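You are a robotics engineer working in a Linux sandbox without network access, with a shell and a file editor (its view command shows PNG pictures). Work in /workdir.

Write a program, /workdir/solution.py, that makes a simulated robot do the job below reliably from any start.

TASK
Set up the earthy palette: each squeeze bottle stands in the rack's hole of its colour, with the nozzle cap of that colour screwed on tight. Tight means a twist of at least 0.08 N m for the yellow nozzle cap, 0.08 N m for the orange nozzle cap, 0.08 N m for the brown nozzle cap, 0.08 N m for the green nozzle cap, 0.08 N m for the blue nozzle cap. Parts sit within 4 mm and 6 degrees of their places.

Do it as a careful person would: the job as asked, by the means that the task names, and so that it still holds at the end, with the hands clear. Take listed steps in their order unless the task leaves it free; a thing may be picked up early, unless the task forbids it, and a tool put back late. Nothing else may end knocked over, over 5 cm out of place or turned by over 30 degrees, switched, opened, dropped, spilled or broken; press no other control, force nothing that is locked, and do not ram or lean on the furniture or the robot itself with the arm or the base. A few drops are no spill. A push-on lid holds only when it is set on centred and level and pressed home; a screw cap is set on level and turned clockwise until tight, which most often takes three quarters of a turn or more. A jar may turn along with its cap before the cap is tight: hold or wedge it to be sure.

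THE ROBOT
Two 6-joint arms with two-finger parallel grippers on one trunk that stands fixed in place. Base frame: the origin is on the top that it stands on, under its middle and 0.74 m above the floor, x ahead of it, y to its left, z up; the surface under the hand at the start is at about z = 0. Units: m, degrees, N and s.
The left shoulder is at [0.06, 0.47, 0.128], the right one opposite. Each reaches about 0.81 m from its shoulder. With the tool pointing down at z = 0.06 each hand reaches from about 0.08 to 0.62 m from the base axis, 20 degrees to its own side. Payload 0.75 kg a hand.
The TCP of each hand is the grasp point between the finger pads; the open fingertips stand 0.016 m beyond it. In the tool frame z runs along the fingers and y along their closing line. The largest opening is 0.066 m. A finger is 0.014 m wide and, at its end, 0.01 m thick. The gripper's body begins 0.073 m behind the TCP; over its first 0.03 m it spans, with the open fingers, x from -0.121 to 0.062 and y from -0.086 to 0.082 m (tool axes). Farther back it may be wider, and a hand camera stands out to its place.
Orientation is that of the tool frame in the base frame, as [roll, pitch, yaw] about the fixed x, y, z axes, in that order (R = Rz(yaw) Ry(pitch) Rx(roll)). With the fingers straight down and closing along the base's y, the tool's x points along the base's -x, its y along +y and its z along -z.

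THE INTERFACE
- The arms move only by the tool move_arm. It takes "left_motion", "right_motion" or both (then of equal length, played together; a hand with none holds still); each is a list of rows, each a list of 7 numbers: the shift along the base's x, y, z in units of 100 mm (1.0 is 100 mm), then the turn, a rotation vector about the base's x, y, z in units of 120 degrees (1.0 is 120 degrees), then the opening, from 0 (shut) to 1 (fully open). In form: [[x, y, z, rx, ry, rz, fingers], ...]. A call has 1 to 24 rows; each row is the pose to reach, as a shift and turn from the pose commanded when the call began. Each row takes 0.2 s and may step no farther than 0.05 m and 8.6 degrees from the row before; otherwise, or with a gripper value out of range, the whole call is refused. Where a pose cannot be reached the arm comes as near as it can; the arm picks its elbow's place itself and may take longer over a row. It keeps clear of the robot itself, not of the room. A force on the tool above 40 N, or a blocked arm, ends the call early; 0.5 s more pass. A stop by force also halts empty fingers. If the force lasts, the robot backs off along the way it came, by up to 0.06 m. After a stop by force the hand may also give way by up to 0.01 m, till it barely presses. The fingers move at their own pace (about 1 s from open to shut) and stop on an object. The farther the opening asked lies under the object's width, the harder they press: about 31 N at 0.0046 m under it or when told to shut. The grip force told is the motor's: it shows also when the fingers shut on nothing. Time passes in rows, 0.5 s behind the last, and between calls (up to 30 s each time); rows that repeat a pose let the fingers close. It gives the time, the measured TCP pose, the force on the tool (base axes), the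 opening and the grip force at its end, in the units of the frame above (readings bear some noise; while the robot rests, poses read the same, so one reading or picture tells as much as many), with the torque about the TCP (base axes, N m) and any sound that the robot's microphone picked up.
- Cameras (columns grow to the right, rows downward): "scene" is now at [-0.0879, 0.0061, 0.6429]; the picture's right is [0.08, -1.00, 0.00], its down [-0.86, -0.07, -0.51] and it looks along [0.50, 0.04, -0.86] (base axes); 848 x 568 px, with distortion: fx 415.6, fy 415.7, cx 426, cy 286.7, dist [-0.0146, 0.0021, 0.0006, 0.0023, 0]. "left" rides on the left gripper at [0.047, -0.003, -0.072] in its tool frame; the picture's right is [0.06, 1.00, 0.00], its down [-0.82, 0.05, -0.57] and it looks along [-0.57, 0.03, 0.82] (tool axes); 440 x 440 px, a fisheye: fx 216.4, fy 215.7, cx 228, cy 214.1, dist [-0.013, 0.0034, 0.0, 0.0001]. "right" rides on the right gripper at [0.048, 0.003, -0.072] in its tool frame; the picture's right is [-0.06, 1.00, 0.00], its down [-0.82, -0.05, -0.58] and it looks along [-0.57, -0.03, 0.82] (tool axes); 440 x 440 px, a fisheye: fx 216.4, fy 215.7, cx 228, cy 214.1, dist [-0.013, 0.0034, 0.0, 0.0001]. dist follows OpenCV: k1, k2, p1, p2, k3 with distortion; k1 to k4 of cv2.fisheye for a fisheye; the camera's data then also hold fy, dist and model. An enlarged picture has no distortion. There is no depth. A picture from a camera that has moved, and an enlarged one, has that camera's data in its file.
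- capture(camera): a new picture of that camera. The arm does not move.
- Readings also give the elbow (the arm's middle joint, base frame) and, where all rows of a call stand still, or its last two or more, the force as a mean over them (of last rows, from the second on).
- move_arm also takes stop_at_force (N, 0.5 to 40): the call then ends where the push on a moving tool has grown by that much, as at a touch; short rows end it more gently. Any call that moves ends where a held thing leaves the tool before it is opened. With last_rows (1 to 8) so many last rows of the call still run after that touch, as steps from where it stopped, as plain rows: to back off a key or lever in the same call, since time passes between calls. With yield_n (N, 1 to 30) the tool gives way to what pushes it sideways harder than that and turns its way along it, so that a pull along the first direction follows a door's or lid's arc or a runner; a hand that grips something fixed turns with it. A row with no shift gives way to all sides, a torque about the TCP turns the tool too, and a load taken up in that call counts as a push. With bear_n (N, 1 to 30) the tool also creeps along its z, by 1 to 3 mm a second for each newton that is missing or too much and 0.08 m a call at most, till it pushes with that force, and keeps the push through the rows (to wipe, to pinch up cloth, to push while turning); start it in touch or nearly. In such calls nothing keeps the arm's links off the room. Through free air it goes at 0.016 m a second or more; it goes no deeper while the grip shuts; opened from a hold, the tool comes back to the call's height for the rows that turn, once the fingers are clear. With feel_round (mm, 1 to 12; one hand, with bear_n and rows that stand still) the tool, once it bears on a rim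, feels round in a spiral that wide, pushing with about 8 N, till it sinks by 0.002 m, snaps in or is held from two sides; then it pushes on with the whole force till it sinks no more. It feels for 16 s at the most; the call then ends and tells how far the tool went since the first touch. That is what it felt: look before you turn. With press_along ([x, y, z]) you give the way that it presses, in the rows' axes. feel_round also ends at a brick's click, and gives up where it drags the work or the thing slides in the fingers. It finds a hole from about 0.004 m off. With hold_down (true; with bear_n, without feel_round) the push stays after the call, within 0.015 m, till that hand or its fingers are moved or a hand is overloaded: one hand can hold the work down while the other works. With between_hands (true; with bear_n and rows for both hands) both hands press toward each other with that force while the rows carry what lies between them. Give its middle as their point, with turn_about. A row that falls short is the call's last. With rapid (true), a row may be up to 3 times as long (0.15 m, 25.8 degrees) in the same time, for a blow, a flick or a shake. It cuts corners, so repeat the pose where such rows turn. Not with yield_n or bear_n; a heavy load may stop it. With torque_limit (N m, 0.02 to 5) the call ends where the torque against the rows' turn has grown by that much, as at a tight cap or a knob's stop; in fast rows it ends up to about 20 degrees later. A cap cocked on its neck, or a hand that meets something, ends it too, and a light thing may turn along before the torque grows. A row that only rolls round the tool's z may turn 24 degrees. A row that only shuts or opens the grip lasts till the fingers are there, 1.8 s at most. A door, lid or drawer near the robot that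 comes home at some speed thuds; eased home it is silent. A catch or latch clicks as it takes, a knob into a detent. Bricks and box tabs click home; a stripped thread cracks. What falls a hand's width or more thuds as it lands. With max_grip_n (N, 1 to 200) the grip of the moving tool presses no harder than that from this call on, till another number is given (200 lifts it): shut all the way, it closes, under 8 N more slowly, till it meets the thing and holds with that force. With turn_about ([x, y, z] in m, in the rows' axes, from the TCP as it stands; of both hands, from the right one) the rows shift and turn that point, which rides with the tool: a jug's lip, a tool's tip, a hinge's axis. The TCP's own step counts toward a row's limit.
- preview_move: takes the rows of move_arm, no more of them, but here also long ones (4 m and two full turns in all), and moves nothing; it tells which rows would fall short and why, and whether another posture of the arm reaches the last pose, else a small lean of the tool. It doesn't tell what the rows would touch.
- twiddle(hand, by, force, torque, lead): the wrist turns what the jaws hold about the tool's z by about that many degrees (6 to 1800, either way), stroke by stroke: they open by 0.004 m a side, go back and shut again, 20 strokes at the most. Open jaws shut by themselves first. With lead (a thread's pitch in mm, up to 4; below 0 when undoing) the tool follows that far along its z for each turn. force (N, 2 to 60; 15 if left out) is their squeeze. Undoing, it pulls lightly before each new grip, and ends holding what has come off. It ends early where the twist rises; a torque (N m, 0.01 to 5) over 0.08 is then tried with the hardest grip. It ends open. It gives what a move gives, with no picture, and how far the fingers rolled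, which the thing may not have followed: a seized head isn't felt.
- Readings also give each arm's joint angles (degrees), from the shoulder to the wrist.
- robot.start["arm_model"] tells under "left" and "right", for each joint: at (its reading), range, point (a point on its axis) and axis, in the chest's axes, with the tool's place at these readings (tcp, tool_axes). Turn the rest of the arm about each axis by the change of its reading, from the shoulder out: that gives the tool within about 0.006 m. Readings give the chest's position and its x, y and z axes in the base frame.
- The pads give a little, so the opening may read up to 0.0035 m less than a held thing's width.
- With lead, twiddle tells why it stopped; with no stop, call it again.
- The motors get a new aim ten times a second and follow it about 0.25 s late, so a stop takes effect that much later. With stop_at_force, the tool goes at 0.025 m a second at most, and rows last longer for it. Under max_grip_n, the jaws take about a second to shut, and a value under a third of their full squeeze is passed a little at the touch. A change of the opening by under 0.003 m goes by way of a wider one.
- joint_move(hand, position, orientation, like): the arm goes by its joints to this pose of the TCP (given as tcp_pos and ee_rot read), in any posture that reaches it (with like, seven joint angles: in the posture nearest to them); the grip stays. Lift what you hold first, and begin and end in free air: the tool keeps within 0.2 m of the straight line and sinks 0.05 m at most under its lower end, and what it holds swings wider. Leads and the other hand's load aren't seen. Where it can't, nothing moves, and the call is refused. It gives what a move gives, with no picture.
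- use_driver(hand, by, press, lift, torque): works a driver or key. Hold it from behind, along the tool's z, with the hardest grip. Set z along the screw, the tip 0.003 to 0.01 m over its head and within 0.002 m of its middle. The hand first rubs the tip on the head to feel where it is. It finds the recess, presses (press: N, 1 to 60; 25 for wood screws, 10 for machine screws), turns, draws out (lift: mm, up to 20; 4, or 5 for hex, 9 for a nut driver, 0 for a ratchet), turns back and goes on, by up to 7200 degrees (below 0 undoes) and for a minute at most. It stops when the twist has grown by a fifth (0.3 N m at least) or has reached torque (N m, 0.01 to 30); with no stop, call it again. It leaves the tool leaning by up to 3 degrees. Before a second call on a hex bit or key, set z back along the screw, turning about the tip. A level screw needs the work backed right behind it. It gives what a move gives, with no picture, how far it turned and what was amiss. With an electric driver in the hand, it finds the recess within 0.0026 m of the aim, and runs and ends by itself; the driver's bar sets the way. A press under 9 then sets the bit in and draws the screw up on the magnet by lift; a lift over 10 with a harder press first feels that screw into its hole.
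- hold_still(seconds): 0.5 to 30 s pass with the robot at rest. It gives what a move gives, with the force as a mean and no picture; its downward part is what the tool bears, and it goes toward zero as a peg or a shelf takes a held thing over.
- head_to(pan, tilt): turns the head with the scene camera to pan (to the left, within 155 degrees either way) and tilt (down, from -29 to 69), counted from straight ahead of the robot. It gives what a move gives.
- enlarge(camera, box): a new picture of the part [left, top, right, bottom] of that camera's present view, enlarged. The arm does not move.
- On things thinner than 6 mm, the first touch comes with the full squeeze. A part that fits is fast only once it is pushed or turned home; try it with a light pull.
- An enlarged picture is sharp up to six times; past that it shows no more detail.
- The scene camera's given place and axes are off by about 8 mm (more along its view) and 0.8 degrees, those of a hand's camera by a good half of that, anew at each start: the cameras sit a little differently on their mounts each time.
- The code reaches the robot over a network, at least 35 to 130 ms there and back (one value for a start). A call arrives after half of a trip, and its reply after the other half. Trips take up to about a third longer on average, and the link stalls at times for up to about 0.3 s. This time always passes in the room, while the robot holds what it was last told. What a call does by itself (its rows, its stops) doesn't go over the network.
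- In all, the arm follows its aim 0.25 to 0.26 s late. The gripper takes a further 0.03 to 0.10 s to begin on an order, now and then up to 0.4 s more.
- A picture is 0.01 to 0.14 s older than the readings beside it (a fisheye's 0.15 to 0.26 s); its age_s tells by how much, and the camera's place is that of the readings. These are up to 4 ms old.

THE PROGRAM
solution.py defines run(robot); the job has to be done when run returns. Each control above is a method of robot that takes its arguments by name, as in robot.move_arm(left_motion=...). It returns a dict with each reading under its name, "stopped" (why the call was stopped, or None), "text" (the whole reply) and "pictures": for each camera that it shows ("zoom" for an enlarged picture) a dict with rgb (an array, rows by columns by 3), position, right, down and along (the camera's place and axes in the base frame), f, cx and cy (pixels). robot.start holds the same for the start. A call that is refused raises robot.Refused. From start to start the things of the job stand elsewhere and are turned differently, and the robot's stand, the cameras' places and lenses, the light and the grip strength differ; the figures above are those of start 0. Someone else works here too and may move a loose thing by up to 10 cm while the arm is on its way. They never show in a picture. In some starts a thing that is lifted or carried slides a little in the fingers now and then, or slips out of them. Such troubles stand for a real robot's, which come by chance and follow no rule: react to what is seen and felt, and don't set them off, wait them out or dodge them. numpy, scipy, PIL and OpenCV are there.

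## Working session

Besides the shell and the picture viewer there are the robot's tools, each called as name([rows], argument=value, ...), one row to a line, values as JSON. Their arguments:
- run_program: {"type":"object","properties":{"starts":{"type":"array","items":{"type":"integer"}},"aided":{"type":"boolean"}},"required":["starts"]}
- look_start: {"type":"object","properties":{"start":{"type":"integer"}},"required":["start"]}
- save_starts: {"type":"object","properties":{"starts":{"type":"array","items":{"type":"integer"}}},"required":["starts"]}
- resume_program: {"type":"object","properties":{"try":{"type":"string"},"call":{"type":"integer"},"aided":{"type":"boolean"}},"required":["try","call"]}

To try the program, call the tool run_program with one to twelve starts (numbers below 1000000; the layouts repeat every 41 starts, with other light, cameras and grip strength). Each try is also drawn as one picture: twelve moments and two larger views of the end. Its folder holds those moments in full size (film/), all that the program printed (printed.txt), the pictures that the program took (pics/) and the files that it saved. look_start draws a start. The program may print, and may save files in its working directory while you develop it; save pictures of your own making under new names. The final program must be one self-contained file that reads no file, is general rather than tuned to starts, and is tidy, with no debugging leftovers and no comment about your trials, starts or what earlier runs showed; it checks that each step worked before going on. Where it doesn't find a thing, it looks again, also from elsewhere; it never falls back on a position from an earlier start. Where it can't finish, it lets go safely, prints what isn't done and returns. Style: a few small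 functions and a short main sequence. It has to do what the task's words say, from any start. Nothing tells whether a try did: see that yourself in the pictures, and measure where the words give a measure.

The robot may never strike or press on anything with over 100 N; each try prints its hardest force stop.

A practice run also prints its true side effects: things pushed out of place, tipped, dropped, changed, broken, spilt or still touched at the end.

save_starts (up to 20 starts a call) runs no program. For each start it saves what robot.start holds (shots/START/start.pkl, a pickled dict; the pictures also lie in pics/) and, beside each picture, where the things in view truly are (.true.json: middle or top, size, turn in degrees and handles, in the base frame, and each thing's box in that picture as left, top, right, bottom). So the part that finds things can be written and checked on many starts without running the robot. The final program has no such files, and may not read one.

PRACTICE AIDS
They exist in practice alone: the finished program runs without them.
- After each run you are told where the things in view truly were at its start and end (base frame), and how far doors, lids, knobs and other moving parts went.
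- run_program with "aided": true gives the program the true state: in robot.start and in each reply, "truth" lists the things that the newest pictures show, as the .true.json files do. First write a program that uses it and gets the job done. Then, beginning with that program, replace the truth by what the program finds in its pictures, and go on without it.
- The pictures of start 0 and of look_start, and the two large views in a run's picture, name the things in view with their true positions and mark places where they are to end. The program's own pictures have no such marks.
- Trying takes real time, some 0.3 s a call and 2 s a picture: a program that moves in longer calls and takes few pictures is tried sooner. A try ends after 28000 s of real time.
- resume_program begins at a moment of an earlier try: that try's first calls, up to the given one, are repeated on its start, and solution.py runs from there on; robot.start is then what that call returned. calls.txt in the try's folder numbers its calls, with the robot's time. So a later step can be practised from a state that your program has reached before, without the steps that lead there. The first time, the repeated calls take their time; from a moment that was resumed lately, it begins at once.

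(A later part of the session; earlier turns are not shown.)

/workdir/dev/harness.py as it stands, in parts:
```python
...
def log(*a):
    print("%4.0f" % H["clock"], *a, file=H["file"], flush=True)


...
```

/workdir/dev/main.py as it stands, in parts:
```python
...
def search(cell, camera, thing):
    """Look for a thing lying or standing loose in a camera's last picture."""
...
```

run_program(starts=[547,588,523,591], aided=true)

```text
start 547: the program ran to its end; ended at 1681 s after 830 calls; force stops 1, the hardest at 49 N; side effects: none; picture: runs/054_start547/film.png
truly, at the start (base frame, m): paint bottle rack middle [0.34, 0.142, 0.031], turned -75.0 degrees; yellow squeeze bottle middle [0.398, 0.485, 0.02], turned 179.0 degrees; orange squeeze bottle middle [0.315, 0.364, 0.065], turned -173.0 degrees; brown squeeze bottle middle [0.465, 0.192, 0.065], turned -67.0 degrees; green squeeze bottle middle [0.172, 0.196, 0.051], turned -172.0 degrees; blue squeeze bottle middle [0.27, 0.496, 0.02], turned 1.0 degrees; yellow nozzle cap middle [0.425, -0.067, 0.037], turned 92.0 degrees; orange nozzle cap middle [0.218, -0.06, 0.037], turned -68.0 degrees; brown nozzle cap middle [0.348, -0.382, 0.011], turned 74.0 degrees; green nozzle cap middle [0.412, -0.372, 0.011], turned -164.0 degrees; blue nozzle cap middle [0.311, -0.371, 0.014], turned -1.0 degrees; bottle work board middle [0.359, 0.048, 0.007], turned -90.0 degrees; palette leaflet middle [0.627, 0.048, 0.133], turned -90.0 degrees
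truly, at the end (base frame, m): paint bottle rack middle [0.348, 0.14, 0.031], turned -75.0 degrees; yellow squeeze bottle middle [0.32, 0.265, 0.073], turned 135.0 degrees; orange squeeze bottle middle [0.336, 0.204, 0.073], turned 146.0 degrees; brown squeeze bottle middle [0.356, 0.142, 0.073], turned -108.0 degrees; green squeeze bottle middle [0.373, 0.079, 0.073], turned 163.0 degrees; blue squeeze bottle middle [0.387, 0.019, 0.073], turned -58.0 degrees; yellow nozzle cap middle [0.32, 0.265, 0.133], turned 100.0 degrees; orange nozzle cap middle [0.336, 0.204, 0.133], turned -50.0 degrees; brown nozzle cap middle [0.356, 0.142, 0.133], turned -26.0 degrees; green nozzle cap middle [0.373, 0.079, 0.133], turned -156.0 degrees; blue nozzle cap middle [0.387, 0.019, 0.133], turned 89.0 degrees
Setback: the fingers did not close on the brown cap
Setback: the left arm was stopped: out of reach
Setback: the left arm was stopped: stopped in row 3 (left hand): the force on the tool passed its limit at 49 N (the readings are from after the stop); the commanded pose is now the measured one
Setback: something is in the way of the left hand
Setback: something is in the way of the left hand
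Done.

start 588: the program ran to its end; ended at 1479 s after 770 calls; force stops 0; side effects: none; picture: runs/054_start588/film.png
truly, at the start (base frame, m): paint bottle rack middle [0.34, 0.142, 0.031], turned -75.0 degrees; yellow squeeze bottle middle [0.398, 0.485, 0.02], turned 179.0 degrees; orange squeeze bottle middle [0.315, 0.364, 0.065], turned -173.0 degrees; brown squeeze bottle middle [0.465, 0.192, 0.065], turned -67.0 degrees; green squeeze bottle middle [0.172, 0.196, 0.051], turned -172.0 degrees; blue squeeze bottle middle [0.27, 0.496, 0.02], turned 1.0 degrees; yellow nozzle cap middle [0.425, -0.067, 0.037], turned 92.0 degrees; orange nozzle cap middle [0.218, -0.06, 0.037], turned -68.0 degrees; brown nozzle cap middle [0.348, -0.382, 0.011], turned 74.0 degrees; green nozzle cap middle [0.412, -0.372, 0.011], turned -164.0 degrees; blue nozzle cap middle [0.311, -0.371, 0.014], turned -1.0 degrees; bottle work board middle [0.359, 0.048, 0.007], turned -90.0 degrees; palette leaflet middle [0.627, 0.048, 0.133], turned -90.0 degrees
truly, at the end (base frame, m): paint bottle rack middle [0.341, 0.143, 0.031], turned -76.0 degrees; yellow squeeze bottle middle [0.315, 0.269, 0.073], turned 163.0 degrees; orange squeeze bottle middle [0.331, 0.207, 0.073], turned 155.0 degrees; brown squeeze bottle middle [0.348, 0.146, 0.073], turned -94.0 degrees; green squeeze bottle middle [0.362, 0.082, 0.073], turned -171.0 degrees; blue squeeze bottle middle [0.378, 0.021, 0.073], turned -12.0 degrees; yellow nozzle cap middle [0.315, 0.269, 0.133], turned 148.0 degrees; orange nozzle cap middle [0.331, 0.207, 0.133], turned -52.0 degrees; brown nozzle cap middle [0.348, 0.146, 0.133], turned 44.0 degrees; green nozzle cap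 middle [0.362, 0.082, 0.133], turned 51.0 degrees; blue nozzle cap middle [0.378, 0.021, 0.133], turned -178.0 degrees
Done.

start 523: the program ran to its end; ended at 1423 s after 1094 calls; force stops 1, the hardest at 50 N; side effects: none; picture: runs/054_start523/film.png
truly, at the start (base frame, m): paint bottle rack middle [0.341, -0.061, 0.031], turned -89.0 degrees; yellow squeeze bottle middle [0.466, 0.144, 0.065], turned -23.0 degrees; orange squeeze bottle middle [0.237, -0.029, 0.065], turned 9.0 degrees; brown squeeze bottle middle [0.223, 0.255, 0.065], turned 62.0 degrees; green squeeze bottle middle [0.354, 0.39, 0.02], turned -180.0 degrees; blue squeeze bottle middle [0.205, 0.095, 0.065], turned -125.0 degrees; yellow nozzle cap middle [0.144, -0.228, 0.014], turned -92.0 degrees; orange nozzle cap middle [0.31, -0.297, 0.037], turned 113.0 degrees; brown nozzle cap middle [0.428, 0.014, 0.037], turned 57.0 degrees; green nozzle cap middle [0.151, -0.3, 0.011], turned 149.0 degrees; blue nozzle cap middle [0.381, -0.334, 0.037], turned 38.0 degrees; bottle work board middle [0.348, -0.061, 0.007], turned -89.0 degrees; palette leaflet middle [0.633, -0.051, 0.133], turned -90.0 degrees
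truly, at the end (base frame, m): paint bottle rack middle [0.34, -0.061, 0.031], turned -89.0 degrees; yellow squeeze bottle middle [0.343, 0.068, 0.073], turned -95.0 degrees; orange squeeze bottle middle [0.345, 0.004, 0.073], turned -69.0 degrees; brown squeeze bottle middle [0.347, -0.061, 0.073], turned 66.0 degrees; green squeeze bottle middle [0.037, 0.338, 0.02], turned -89.0 degrees; blue squeeze bottle middle [0.35, -0.19, 0.073], turned -175.0 degrees; yellow nozzle cap middle [0.343, 0.068, 0.133], turned 85.0 degrees; orange nozzle cap middle [0.345, 0.004, 0.133], turned 107.0 degrees; brown nozzle cap middle [0.347, -0.061, 0.133], turned -40.0 degrees; green nozzle cap middle [0.272, -0.106, 0.025], turned -58.0 degrees; blue nozzle cap middle [0.35, -0.19, 0.133], turned 0.0 degrees; bottle work board middle [0.348, -0.061, 0.007], turned -89.0 degrees
Setback: there is no room to grip the green bottle
Setback: there is no room to grip the green bottle
Setback: there is no room to grip the green bottle
Setback: there is no room to grip the green bottle
Setback: there is no room to grip the green bottle
Setback: there is no room to grip the green bottle
Setback: there is no room to grip the green bottle
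Setback: there is no room to grip the green bottle
Setback: there is no room to grip the green bottle
CRASH KeyboardInterrupt: too many setbacks

start 591: the program ran to its end; ended at 1429 s after 754 calls; force stops 0; side effects: none; picture: runs/054_start591/film.png
truly, at the start (base frame, m): paint bottle rack middle [0.302, -0.002, 0.031], turned -90.0 degrees; yellow squeeze bottle middle [0.178, 0.297, 0.065], turned 43.0 degrees; orange squeeze bottle middle [0.114, 0.16, 0.051], turned 42.0 degrees; brown squeeze bottle middle [0.434, 0.392, 0.051], turned 166.0 degrees; green squeeze bottle middle [0.198, 0.443, 0.02], turned -22.0 degrees; blue squeeze bottle middle [0.414, -0.019, 0.065], turned -99.0 degrees; yellow nozzle cap middle [0.188, -0.185, 0.037], turned 74.0 degrees; orange nozzle cap middle [0.375, -0.091, 0.037], turned 114.0 degrees; brown nozzle cap middle [0.105, -0.063, 0.011], turned 102.0 degrees; green nozzle cap middle [0.515, -0.353, 0.011], turned -69.0 degrees; blue nozzle cap middle [0.414, -0.336, 0.037], turned 102.0 degrees; bottle work board middle [0.309, -0.002, 0.007], turned -90.0 degrees; palette leaflet middle [0.582, 0.006, 0.133], turned -90.0 degrees
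truly, at the end (base frame, m): paint bottle rack middle [0.305, 0.004, 0.031], turned -90.0 degrees; yellow squeeze bottle middle [0.313, 0.132, 0.073], turned 23.0 degrees; orange squeeze bottle middle [0.311, 0.069, 0.073], turned 54.0 degrees; brown squeeze bottle middle [0.311, 0.004, 0.073], turned 142.0 degrees; green squeeze bottle middle [0.313, -0.06, 0.073], turned -179.0 degrees; blue squeeze bottle middle [0.311, -0.124, 0.073], turned -108.0 degrees; yellow nozzle cap middle [0.313, 0.132, 0.133], turned 61.0 degrees; orange nozzle cap middle [0.311, 0.069, 0.133], turned 61.0 degrees; brown nozzle cap middle [0.311, 0.004, 0.133], turned -14.0 degrees; green nozzle cap middle [0.313, -0.06, 0.133], turned -87.0 degrees; blue nozzle cap middle [0.311, -0.124, 0.133], turned 106.0 degrees
Setback: something is in the way of the right hand
Setback: something is in the way of the right hand
Setback: something is in the way of the right hand
Done.
```

```bash
cd /workdir/runs; for s in 523 547; do echo == $s; grep -n -i -E "STAGE|SHOVE|now|rake|Setback|PICK|MOVE " 054_start$s/log.txt | cut -c1-210 | head -70; done; sed -n 120,220p ../dev/harness.py
```

```text
== 523
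29: 131 STAGE grB base
34: 185 SHOVE grB True
36: 205   now {'name': 'green squeeze bottle', 'centre': [0.086, 0.35, 0.02], 'size': [0.04, 0.04, 0.102], 'yaw': -79.0, 'tilt': 90, 'foot_top_z': [-0.006, 0.046]}
37: 205 STAGE yeC base
42: 236 SETBACK the right arm was stopped: stopped in row 1 (right hand): the force on the tool passed its limit at 50 N (the readings are from after the stop); the commanded pose is now the measured one
44: 246 STAGE grC rack
51: 279 SHOVE grC True
53: 305   now {'name': 'green nozzle cap', 'centre': [0.272, -0.106, 0.025], 'size': [0.028, 0.028, 0.046], 'yaw': -58.0, 'tilt': 113, 'foot_top_z': [0.0, 0.049]}
54: 305 STAGED
55: 305 MOVE brC left cost 6.2 [130. -60.   0.] lean 0 tilts [20. 20.] real 309
59: 351 MOVE yeB left cost 2.2 home lean 0 tilts [10. 10.] real 359
64: 394 MOVE orB right cost 2.5 home lean 0 tilts [10. 10.] real 414
69: 434 MOVE blB right cost 2.7 home lean 0 tilts [20. 20.] real 463
74: 474 MOVE brB left cost 8.0 home lean 0 tilts [20. 20.] real 511
79: 515 MOVE blC right cost 2.1 home lean 0 tilts [0. 0.] real 554
95: 600 MOVE brC right cost 2.9 home lean 0 tilts [0. 0.] real 646
110: 699 MOVE orC right cost 14.4 home lean 0 tilts [0. 0.] real 748
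129: 819 MOVE yeC right cost 19.6 [ 286.2 -285.    33.4] lean 113 tilts [11.6  3. ] real 900
133: 873 MOVE yeC right cost 10.9 [235.  60.  14.] lean 0 tilts [43. 50.] real 958
139: 928 MOVE yeC left cost 2.5 home lean 0 tilts [0. 0.] real 1015
154:1019 RAKE grB left way -150 tilt 30 [75.  21.4 -1.4] {'name': 'green squeeze bottle', 'centre': [0.086, 0.35, 0.02], 'size': [0.04, 0.04, 0.102], 'yaw': -79.0, 'tilt': 90, 'foot_top_z': [-0.006, 0.046]}
156:1042 RAKED {'name': 'green squeeze bottle', 'centre': [0.037, 0.338, 0.02], 'size': [0.04, 0.04, 0.102], 'yaw': -89.0, 'tilt': 90, 'foot_top_z': [-0.008, 0.047]}
158:1045 MOVE grB left cost 19.3 [93.9  6.1 19.9] lean 90 tilts [32.4 20. ] real 1148
160:1070 SETBACK there is no room to grip the green bottle
162:1080 MOVE grB left cost 21.5 [ 63.9 156.1  19.9] lean 90 tilts [31.4 20. ] real 1196
164:1108 SETBACK there is no room to grip the green bottle
166:1121 MOVE grB left cost 21.1 [ 63.9 156.1  19.9] lean 90 tilts [45.9 40. ] real 1255
168:1149 SETBACK there is no room to grip the green bottle
170:1161 MOVE grB left cost 21.1 [136.1 -83.9  19.9] lean 90 tilts [47.3 40. ] real 1305
172:1186 SETBACK there is no room to grip the green bottle
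174:1196 MOVE grB left cost 24.0 [93.9  6.1 19.9] lean 90 tilts [26.2 10. ] real 1362
176:1220 SETBACK there is no room to grip the green bottle
178:1229 MOVE grB left cost 25.4 [ 63.9 156.1  19.9] lean 90 tilts [26.4 10. ] real 1409
180:1257 SETBACK there is no room to grip the green bottle
182:1270 MOVE grB left cost 23.5 [136.1 -83.9  19.9] lean 90 tilts [47.3 40. ] real 1455
184:1295 SETBACK there is no room to grip the green bottle
186:1305 MOVE grB left cost 25.4 [ 63.9 156.1  19.9] lean 90 tilts [46.1 40. ] real 1498
188:1333 SETBACK there is no room to grip the green bottle
190:1346 MOVE grB left cost 26.8 [275.5 224.2  33.9] lean 90 tilts [46.7 40. ] real 1558
192:1386 SETBACK there is no room to grip the green bottle
194:1399 MOVE grB left cost 26.9 [93.9  6.1 19.9] lean 90 tilts [26.4 10. ] real 1602
196:1421 SETBACK there is no room to grip the green bottle
205:    pick(cell, move)
207:  File "solution.py", line 1284, in pick
212:    raise Setback(f"there is no room to grip the {thing.colour} {thing.shape.name}")
217:  File "solution.py", line 1771, in on_setback
218:    raise KeyboardInterrupt("too many setbacks")
219:KeyboardInterrupt: too many setbacks
== 547
29: 118 STAGE yeB base
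34: 167 SHOVE yeB True
36: 188   now {'name': 'yellow squeeze bottle', 'centre': [0.082, 0.357, 0.02], 'size': [0.04, 0.04, 0.102], 'yaw': -79.0, 'tilt': 90, 'foot_top_z': [-0.008, 0.047]}
37: 188 STAGE blB rack1
42: 225 SHOVE blB True
44: 245   now {'name': 'blue squeeze bottle', 'centre': [0.259, 0.216, 0.034], 'size': [0.04, 0.04, 0.102], 'yaw': -165.0, 'tilt': 90, 'foot_top_z': [0.01, 0.057]}
45: 245 STAGE brC base
48: 245 STAGE grC rack
53: 282 SHOVE grC True
55: 306   now {'name': 'green nozzle cap', 'centre': [0.293, 0.079, 0.025], 'size': [0.028, 0.028, 0.046], 'yaw': -66.0, 'tilt': 113, 'foot_top_z': [0.0, 0.049]}
56: 306 STAGE blC edge
59: 320 SETBACK something is in the way of the right hand
61: 328 STAGED
62: 328 MOVE orB left cost 2.0 home lean 0 tilts [0. 0.] real 342
67: 364 MOVE brB left cost 2.2 home lean 0 tilts [0. 0.] real 392
72: 400 MOVE grB left cost 2.3 home lean 0 tilts [0. 0.] real 438
77: 436 MOVE orC left cost 4.9 home lean 0 tilts [0. 0.] real 490
91: 526 MOVE brC right cost 16.4 [ 445.  -233.8   33.4] lean 113 tilts [17.2 13. ] real 607
95: 586 MOVE brC right cost 10.1 [235.  60.  14.] lean 0 tilts [43. 50.] real 667
97: 612 SETBACK the fingers did not close on the brown cap
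101: 620 MOVE brC right cost 18.1 [235.  60.  14.] lean 0 tilts [52.6 40. ] real 710
107: 675 MOVE brC left cost 2.2 home lean 0 tilts [0. 0.] real 769
122: 770 RAKE yeB left way -30 tilt 45 [-45.9  11.4   0.4] {'name': 'yellow squeeze bottle', 'centre': [0.082, 0.357, 0.02], 'size': [0.04, 0.04, 0.102], 'yaw': -79.0, 'tilt': 90, 'foot_top_z': [-0.008, 0.047]}
125: 791 SETBACK the left arm was stopped: out of reach
127: 800 RAKE yeB left way -150 tilt 30 [69.9 17.6  1.7] {'name': 'yellow squeeze bottle', 'centre': [0.082, 0.357, 0.02], 'size': [0.04, 0.04, 0.102], 'yaw': -79.0, 'tilt': 90, 'foot_top_z': [-0.008, 0.047]}
129: 822 SETBACK the left arm was stopped: stopped in row 3 (left hand): the force on the tool passed its limit at 49 N (the readings are from after the stop); the commanded pose is now the measured one
132: 828 RAKE blB left way 150 tilt 15 [ 28.8 -68.4   3.2] {'name': 'blue squeeze bottle', 'centre': [0.259, 0.216, 0.034], 'size': [0.04, 0.04, 0.102], 'yaw': -165.0, 'tilt': 90, 'foot_top_z': [0.01, 0.057]}
134: 865 RAKED {'name': 'blue squeeze bottle', 'centre': [0.239, 0.25, 0.034], 'size': [0.04, 0.04, 0.102], 'yaw': 179.0, 'tilt': 90, 'foot_top_z': [0.01, 0.057]}
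136: 871 MOVE blB right cost 9.4 home lean 0 tilts [51.9 40. ] real 997
141: 935 MOVE blC right cost 20.6 [235.  60.  14.] lean 0 tilts [30.7 50. ] real 1067
145: 982 MOVE blC left cost 14.5 home lean 0 tilts [0. 0.] real 1118
160:1086 RAKE grC left way 180 tilt 15 [  3.1 -35.7 -14.4] {'name': 'green nozzle cap', 'centre': [0.293, 0.079, 0.025], 'size': [0.028, 0.028, 0.046], 'yaw': -66.0, 'tilt': 113, 'foot_top_z': [0.0, 0.049]}
162:1121 RAKED {'name': 'green nozzle cap', 'centre': [0.289, 0.08, 0.025], 'size': [0.028, 0.028, 0.046], 'yaw': -115.0, 'tilt': 113, 'foot_top_z': [0.0, 0.049]}
164:1128 MOVE grC left cost 20.8 [271.2  45.   33.4] lean 113 tilts [22.5  3. ] real 1298
166:1169 SETBACK something is in the way of the left hand
168:1177 MOVE grC right cost 21.7 [301.2 -60.   33.4] lean 113 tilts [34.8 33. ] real 1365
172:1240 MOVE grC right cost 10.8 [250.  60.  14.] lean 0 tilts [43. 50.] real 1422
178:1291 MOVE grC left cost 2.7 home lean 0 tilts [0. 0.] real 1464
193:1382 RAKE yeB left way -30 tilt 30 [-45.3   9.2   0.5] {'name': 'yellow squeeze bottle', 'centre': [0.082, 0.352, 0.02], 'size': [0.04, 0.04, 0.102], 'yaw': -72.0, 'tilt': 90, 'foot_top_z': [-0.008, 0.047]}
195:1407 RAKED {'name': 'yellow squeeze bottle', 'centre': [0.123, 0.348, 0.02], 'size': [0.04, 0.04, 0.102], 'yaw': -51.0, 'tilt': 90, 'foot_top_z': [-0.008, 0.047]}
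197:1411 MOVE yeB left cost 13.6 [ 64.  195.   19.9] lean 90 tilts [44.6 40. ] real 1582
199:1443 SETBACK something is in the way of the left hand
201:1453 MOVE yeB left cost 17.9 [ 93.9 -36.1  19.9] lean 90 tilts [26.2 10. ] real 1616
206:1503 MOVE yeB left cost 4.4 home lean 0 tilts [40. 50.] real 1648
217:1566 MOVE yeC right cost 4.8 [250.  60.  14.] lean 0 tilts [20. 20.] real 1708
221:1602 MOVE yeC left cost 2.1 home lean 0 tilts [0. 0.] real 1734
wrap("find_rack", lambda r, view, *a: log("  find_rack %.2f" % r.share, rack_err(r.pose)))
wrap("adjust", lambda r, cell, s: (H.update(cal=H.get("cal", "") + " %.2f:%.1f" % (s[-1][2].share, r.max())), keep(s[-1][1])))
wrap("locate", lambda r, cell, view, thing, point, reach: log("  locate", short(thing), terr(thing, r) if r is not None else "NONE", keep(view, what=short(thing), point=point, reach=reach, cell=cell_state(cell))))
wrap("next_move", lambda m, cell, things: m and log("MOVE", short(m.thing), m.arm.side, "cost %.1f" % m.cost, "home" if m.final else place(m.target) * 1000, "lean %.0f" % tilt_of(m.target), "tilts", np.array([-1 if cell.held() else 180 - tilt_of(m.grasp.tool), 180 - tilt_of(m.release.tool)]), "real %.0f" % (time.time() - H["t0"])))
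wrap("check_hold", lambda r, arm, view: log("   hold", terr(arm.held, arm.tool @ arm.hold), "pinch", place(arm.hold @ shift(z=arm.held.shape.pinch)) * 1000, arm.hold[:3, 2] * 57.3, r, keep(view, what=short(arm.held), tool=arm.tool, hold=arm.hold, prior=H["prior"], in_front=H["front"], cell=cell_state(H["cell"]))), before=lambda arm, view: H.update(prior=arm.hold, front=view.in_front))
wrap("neck_of", lambda r, cell, view, t: log("   neck", terr(Thing(t.colour, BOTTLE), r @ shift(z=CAP.overlap - BOTTLE.length)), "off hole", (place(r) - place(cell.goal(t))) * 1000, "rack", rack_err(cell.rack)))
wrap("sink", on_sink)
wrap("fit_in_place", lambda r, cell, view, t: (r.share or sys._getframe(2).f_code.co_name != "locate") and log("   in place", short(t), "%.2f" % r.share, keep(view, what=short(t), cell=cell_state(cell))))
wrap("spin", lambda r, arm, angle: angle > 0 and log("    spin %.0f tz %.2f" % (angle, arm.twist), H["reply"][arm.side + "_contact_force"], H["truth"].get(tname(H["cap"]), {}).get("centre"), rel_yaw(H["cap"])), owner=Arm)
def rel_yaw(cap):
    a, b = (H["truth"].get(tname(t), {}).get("yaw") for t in (cap, Thing(cap.colour, BOTTLE)))
    return None if a is None or b is None else (b - a) % 360
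wrap("tighten", lambda r, cell, cap: log("TIGHT", short(cap), "rel", rel_yaw(cap)), before=lambda cell, cap: (H.update(cap=cap), log("TIGHTEN", short(cap), "rel", rel_yaw(cap))))
wrap("admitted", lambda r, cell, arm, t, tool: (abs(r - tool).max() > 1e-6 or arm.opening < 2 * t.shape.radius + 0.007) and log("   admitted", step_between(tool, r) * [1e3, 1e3, 1e3, 1, 1, 1], arm.opening))
def on_setback(self, text):
    log("SETBACK", text[:250])
    H["setbacks"] = H.get("setbacks", 0) + 1
    if H["setbacks"] > MAX_SETBACKS:
        raise KeyboardInterrupt("too many setbacks")


MAX_SETBACKS = 10
wrap("__init__", before=on_setback, owner=Setback)
wrap("still_there", lambda r, view, t, pose: r or log("  doubted", short(t), "placed" * (t in H["cell"].placed), terr(t, pose)))
def audit(r, cell):
    new = cell.placed - H.setdefault("audited", set())
    H["audited"] |= new
    for t in new:
        fit_in_place(cell, cell.head.close_up(place(cell.goal(t))), t)
wrap("draw_rack", lambda r, cell, arm, grasp, goal: log("DRAWN", arm.side, place(grasp) * 1000, place(goal) * 1000, H["truth"].get("paint bottle rack")), before=lambda cell, *a: log("DRAW tilt %.1f" % tilt_of(cell.rack), H["truth"].get("paint bottle rack")))
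wrap("rake", lambda r, cell, t, *a: log("RAKED", H["truth"].get(tname(t))), before=lambda cell, t, arm, tool, way: log("RAKE", short(t), arm.side, "way %.0f tilt %.0f" % (heading(way), 180 - tilt_of(tool)), (place(tool @ shift(z=0.016)) - place(cell.loose[t] @ shift(z=0.6 * t.shape.pinch))) * 1000, H["truth"].get(tname(t))))
wrap("recover", before=lambda cell: log("RECOVER"))
wrap("sweep", before=lambda cell: log("SWEEP", [short(t) for t in cell.missing()]))
wrap("__init__", lambda r, cell, robot: H.update(cell=cell), owner=Cell)
job = run


def run(robot):
    H["file"], H["trace"], H["t0"] = open("log.txt", "w"), open("trace.txt", "w"), time.time()
    H["moves"] = open("moves.bin", "wb")
    try:
        job(Spy(robot))
    except BaseException:
        log(traceback.format_exc())
        print("CRASH", traceback.format_exc().strip().split("\n")[-1][:100])
    log("END real %.0f cpu %.0f calls %d" % (time.time() - H["t0"], time.process_time(), H["calls"]))
```

```bash
cd /workdir/runs; sed -n 120,131p 054_start547/log.txt | cut -c1-260; awk '$2>772 && $2<826' 054_start547/trace.txt | cut -c1-200; echo; awk '$2>1385 && $2<1408' 054_start547/trace.txt | cut -c1-200; echo; awk '$2>1022 && $2<1043' 054_start523/trace.txt | cut -c1-200
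```

```text
 763     spin 20 tz 0.23 [2.8, -4.4, 23.3] [0.349, 0.144, 0.133] 277.0
 767 TIGHT brC rel 278.0
 770 RAKE yeB left way -30 tilt 45 [-45.9  11.4   0.4] {'name': 'yellow squeeze bottle', 'centre': [0.082, 0.357, 0.02], 'size': [0.04, 0.04, 0.102], 'yaw': -79.0, 'tilt': 90, 'foot_top_z': [-0.008, 0.047]}
 787   locate yeB [-2.4 -2.9 -2.7] tilt 88/90 v064
 791 SHORT ["left hand out of reach, approached as far as the arm can: row 2 (row 2: the arm would meet the robot's body; short by 0.003 m and 0.0 degrees)"]
 791 SETBACK the left arm was stopped: out of reach
 791 RECOVER
 800 RAKE yeB left way -150 tilt 30 [69.9 17.6  1.7] {'name': 'yellow squeeze bottle', 'centre': [0.082, 0.357, 0.02], 'size': [0.04, 0.04, 0.102], 'yaw': -79.0, 'tilt': 90, 'foot_top_z': [-0.008, 0.047]}
 815   locate yeB [-2.  -2.6 -1.7] tilt 90/90 v065
 822 SETBACK the left arm was stopped: stopped in row 3 (left hand): the force on the tool passed its limit at 49 N (the readings are from after the stop); the commanded pose is now the measured one
 822 RECOVER
 828   locate yeB [-2.2 -2.4  1.5] tilt 91/90 v066
395 787.2 l 21 [ 16.6 340.2 101.8] q [117.5  -4.1 132.6  -6.1  95.4  -2.7] F [-0.4, -2.6, 5.9] T [0.17, -0.17, 0.05] w 65.8 
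397 790.4 l 1 [ 16.3 341.1 101.5] q [117.8  -4.1 132.7  -6.1  95.4  -2.7] F [-0.2, 1.3, 4.3] T [0.15, -0.1, 0.0] w 0.0 
398 791.3 l 2 [ 18.9 342.   91.9] q [118.   -3.1 133.9  -6.9  93.2  -2. ] F [2.7, -7.5, 13.4] T [0.49, -0.14, 0.08] w 0.0 
399 792.9 l 5 [ 16.5 347.  156. ] q [118.8 -10.6 128.   -6.3 107.7  -2.2] F [0.9, 0.3, -8.9] T [-0.41, 0.23, -0.08] w 0.0 
400 797.9 l 21 [382.4 422.2 259.6] q [10.4 -5.6 90.6 -3.3 95.9  0.3] F [-11.4, 1.4, -6.0] T [0.11, 0.28, -0.01] w 0.0 
404 814.7 l 11 [148.4 359.2 104.1] q [ 59.  -15.4 136.3  -5.4  87.5  -1.4] F [7.2, -9.9, 0.8] T [0.36, 0.18, 0.02] w 65.9 
406 818.0 l 1 [147.4 359.7 103.3] q [ 59.1 -15.5 136.6  -5.3  87.4  -1.4] F [4.8, -7.6, 0.8] T [0.36, 0.1, 0.02] w 0.1 
407 818.9 l 2 [145.  361.9  93.3] q [ 58.9 -14.1 137.9  -4.8  85.6  -1.7] F [-0.8, -1.2, 7.1] T [0.4, 0.16, -0.01] w 0.1 
408 820.1 l 3 [145.8 361.   56.5] q [ 58.7  -8.5 141.2  -5.   76.7  -1.3] F [-1.4, -2.3, 7.2] T [0.28, 0.3, 0.06] w 0.1 
409 821.1 l 2 [146.  361.4  43.7] q [ 58.8  -6.5 142.4  -5.2  73.3  -1.2] F [2.4, -1.2, 30.1] T [0.38, 0.53, 0.22] w 0.1 
410 822.2 l 3 [147.5 361.9  43.4] q [ 58.4  -6.5 142.4  -5.4  73.1  -1.5] F [1.2, -0.9, 0.6] T [-0.1, -0.1, -0.02] w 0.1 stopped in row 3 (left hand): the force on the tool passed its limit at 49 N (t
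411 823.8 l 5 [147.1 362.1 113.6] q [ 58.6 -16.4 135.4  -5.2  90.3  -2.1] F [1.0, 0.4, -9.7] T [-0.37, -0.22, -0.03] w 0.1 

670 1394.5 l 16 [ 26.  340.  105.4] q [101.8 -16.7 137.1   1.9  88.1   9.9] F [-1.3, -11.4, 1.0] T [0.36, -0.11, -0.09] w 66.0 
672 1397.6 l 1 [ 25.  341.  105.1] q [102.  -16.7 137.2   2.1  88.1  10. ] F [-1.7, -7.6, -0.3] T [0.22, -0.17, 0.0] w 0.0 
673 1399.0 l 3 [ 26.4 341.   84.9] q [102.1 -14.2 139.5   1.7  83.4   9.1] F [-0.6, -1.4, 7.3] T [0.44, -0.03, 0.03] w 0.0 
674 1400.2 l 3 [ 26.5 341.3  50.2] q [102.2  -8.5 142.6   1.7  75.    8.8] F [0.5, -1.5, 6.9] T [0.42, -0.07, 0.02] w 0.0 
675 1401.2 l 2 [ 25.3 340.6  32.4] q [102.3  -5.3 143.9   2.   70.3   8.1] F [1.7, -1.6, 6.8] T [0.38, -0.13, -0.11] w 0.0 
676 1402.2 l 2 [ 25.  340.8  25.1] q [102.3  -3.9 144.3   2.   68.5   8. ] F [-0.2, -1.8, 8.0] T [0.4, -0.11, 0.02] w 0.0 
677 1405.2 l 12 [ 67.7 315.1  25.2] q [ 91.5  -0.5 140.2  -3.6  69.3   0.4] F [-1.1, 9.9, 0.9] T [-0.39, 0.07, 0.1] w 0.0 
678 1407.1 l 6 [ 70.6 313.7  93.9] q [ 91.1 -10.8 134.3  -3.9  85.5  -0.1] F [0.7, -0.5, -9.5] T [-0.43, 0.02, -0.04] w 0.0 

547 1029.7 l 10 [149.9 353.3 107.7] q [ 41.8 -15.8 135.7   7.9  87.5   8. ] F [8.7, -5.7, 2.5] T [0.2, 0.12, -0.04] w 66.2 
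549 1032.8 l 1 [147.8 353.4 107.1] q [ 41.9 -15.9 136.    8.   87.4   7.8] F [8.3, -9.4, 0.9] T [0.26, 0.18, -0.08] w 0.0 
550 1033.8 l 2 [143.8 357.3  92.8] q [ 42.  -14.4 138.2   8.1  84.9   7.7] F [2.2, 0.5, 6.3] T [0.16, 0.24, -0.03] w 0.0 
551 1035.0 l 3 [144.9 356.7  55.9] q [ 42.   -8.9 141.6   8.1  75.8   6.5] F [2.3, -1.0, 6.9] T [0.26, 0.21, -0.06] w 0.0 
552 1036.0 l 2 [145.3 356.5  38.3] q [ 42.   -5.8 143.    8.3  71.3   5.8] F [4.0, -1.8, 9.2] T [0.23, 0.25, -0.03] w 0.0 
553 1037.0 l 2 [145.7 357.   32.2] q [ 41.9  -5.  143.5   8.3  69.6   5.8] F [1.3, -2.1, 9.1] T [0.25, 0.24, -0.11] w 0.0 
554 1040.0 l 12 [101.1 331.3  32. ] q [ 54.5  -6.5 145.5  14.8  67.7  14.6] F [8.4, -8.6, -4.9] T [0.15, 0.09, -0.11] w 0.0 
555 1041.6 l 5 [ 99.  333.8 101.7] q [ 54.6 -18.2 139.5  13.7  85.1  18.8] F [-0.2, 0.8, -10.3] T [-0.29, -0.13, 0.11] w 0.0 
```

```bash
cd /workdir/runs; awk '$2>225 && $2<238' 054_start523/trace.txt | cut -c1-200; echo; grep -n -B3 -A3 SETBACK 054_start591/log.txt | cut -c1-220
```

```text
100 228.4 r 6 [ 110.4 -304.6   92.8] q [ 80.7 -21.7 139.8  -7.   73.  -85. ] F [2.8, 11.4, 0.2] T [0.36, 0.03, 0.03] w 26.8 
102 231.3 r 2 [ 110.4 -305.5   81.5] q [ 80.8 -20.2 141.1  -7.1  70.6 -84.8] F [-1.2, 2.3, 7.4] T [-0.31, 0.1, -0.09] w 26.8 
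103 232.5 r 3 [ 108.7 -310.5   47.5] q [ 81.  -16.4 145.8  -7.6  62.1 -83.8] F [1.5, 1.7, 6.6] T [-0.32, 0.1, -0.05] w 26.8 
104 233.5 r 2 [ 105.9 -314.6   29.7] q [ 81.1 -13.8 148.1  -7.3  57.6 -84. ] F [0.0, 2.7, 7.4] T [-0.37, -0.03, 0.02] w 26.8 
105 234.5 r 2 [ 105.6 -315.1   22.1] q [ 81.  -12.6 149.   -7.3  55.3 -83.8] F [-2.2, 7.9, 14.1] T [-0.47, 0.05, 0.02] w 26.8 
106 235.6 r 1 [ 104.7 -320.9   23.8] q [ 80.7 -13.4 149.4  -6.9  56.5 -84. ] F [0.0, -3.0, 0.4] T [0.12, 0.04, -0.02] w 43.7 stopped in row 1 (right hand): the force on the tool passed its limit at 50
107 237.4 r 6 [ 109.3 -308.    90.9] q [ 80.5 -20.5 139.6  -6.7  74.1 -85.2] F [1.6, -0.9, -9.4] T [0.34, -0.05, 0.09] w 51.6 

171-1079 TIGHT grC rel 268.0
172-1082 RAKE brC right way 120 tilt 30 [  6.2 -21.4  -4.5] {'name': 'brown nozzle cap', 'centre': [0.247, -0.05, 0.025], 'size': [0.028, 0.028, 0.046], 'yaw': -149.0, 'tilt': 113, 'foot_top_z': [-0.003, 0.052]}
173-1097   locate brC [-1.1 -0.3  0.1] tilt 112/113 v083
174:1104 SETBACK something is in the way of the right hand
175-1104 RECOVER
176-1112 RAKE brC right way 120 tilt 30 [  6.2 -21.4  -4.4] {'name': 'brown nozzle cap', 'centre': [0.247, -0.05, 0.025], 'size': [0.028, 0.028, 0.046], 'yaw': -149.0, 'tilt': 113, 'foot_top_z': [-0.003, 0.052]}
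177-1132   locate brC [-0.8 -0.3 -1.4] tilt 114/113 v084
178:1139 SETBACK something is in the way of the right hand
179-1139 RECOVER
180-1152 RAKE brC right way 120 tilt 30 [ 11.5 -22.2  -1. ] {'name': 'brown nozzle cap', 'centre': [0.247, -0.05, 0.025], 'size': [0.028, 0.028, 0.046], 'yaw': -149.0, 'tilt': 113, 'foot_top_z': [-0.003, 0.052]}
181-1171   locate brC [-1.1 -0.1 -2. ] tilt 113/113 v085
182:1178 SETBACK something is in the way of the right hand
183-1178 RECOVER
184-1190 RAKE brC left way 120 tilt 30 [ 11.5 -22.2  -1. ] {'name': 'brown nozzle cap', 'centre': [0.247, -0.05, 0.025], 'size': [0.028, 0.028, 0.046], 'yaw': -149.0, 'tilt': 113, 'foot_top_z': [-0.003, 0.052]}
185-1209   locate brC [-0.4 -0.3 -1.8] tilt 113/113 v086
```

```bash
cd /workdir/runs; python - <<'E'
import glob,re,collections
for f in sorted(glob.glob('0[345]*_start*/log.txt')):
    if int(f[:3])<38: continue
    cnt=collections.defaultdict(list); cur=None; picked=False; out=[]
    for l in open(f):
        m=re.search(r'MOVE (\w+) (\w+) cost ([\d.]+)',l)
        if m: cur=m.group(1); picked=False; cost=m.group(3)
        elif ' hold ' in l and cur and not picked:
            picked=True
            if len(cnt[cur])>=2: out.append((cur,cnt[cur]))
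            cnt[cur]=[]
        elif 'SETBACK' in l and cur and not picked:
            cnt[cur].append((cost,l.split('SETBACK')[1].strip()[:34])); cur=None
        elif 'TIGHTEN' in l or 'RAKE' in l: cur=None
    out+=[('END',k,len(v)) for k,v in cnt.items() if len(v)>=2]
    if out: print(f,out)
E
```

```text
039_start55/log.txt [('END', 'brB', 11)]
041_start61/log.txt [('grC', [('6.8', 'the right arm was stopped: stopped'), ('7.4', 'the right arm was stopped: stopped')])]
041_start82/log.txt [('orC', [('4.7', 'the orange cap is no longer there'), ('6.6', 'the orange cap is no longer there')])]
045_start411/log.txt [('brB', [('2.4', 'the brown bottle has slipped'), ('2.4', 'the left arm was stopped: stopped ')])]
051_start531/log.txt [('END', 'orB', 2)]
053_start547/log.txt [('grC', [('25.6', 'something is in the way of the lef'), ('24.2', 'something is in the way of the rig')])]
054_start523/log.txt [('END', 'grB', 10)]
```

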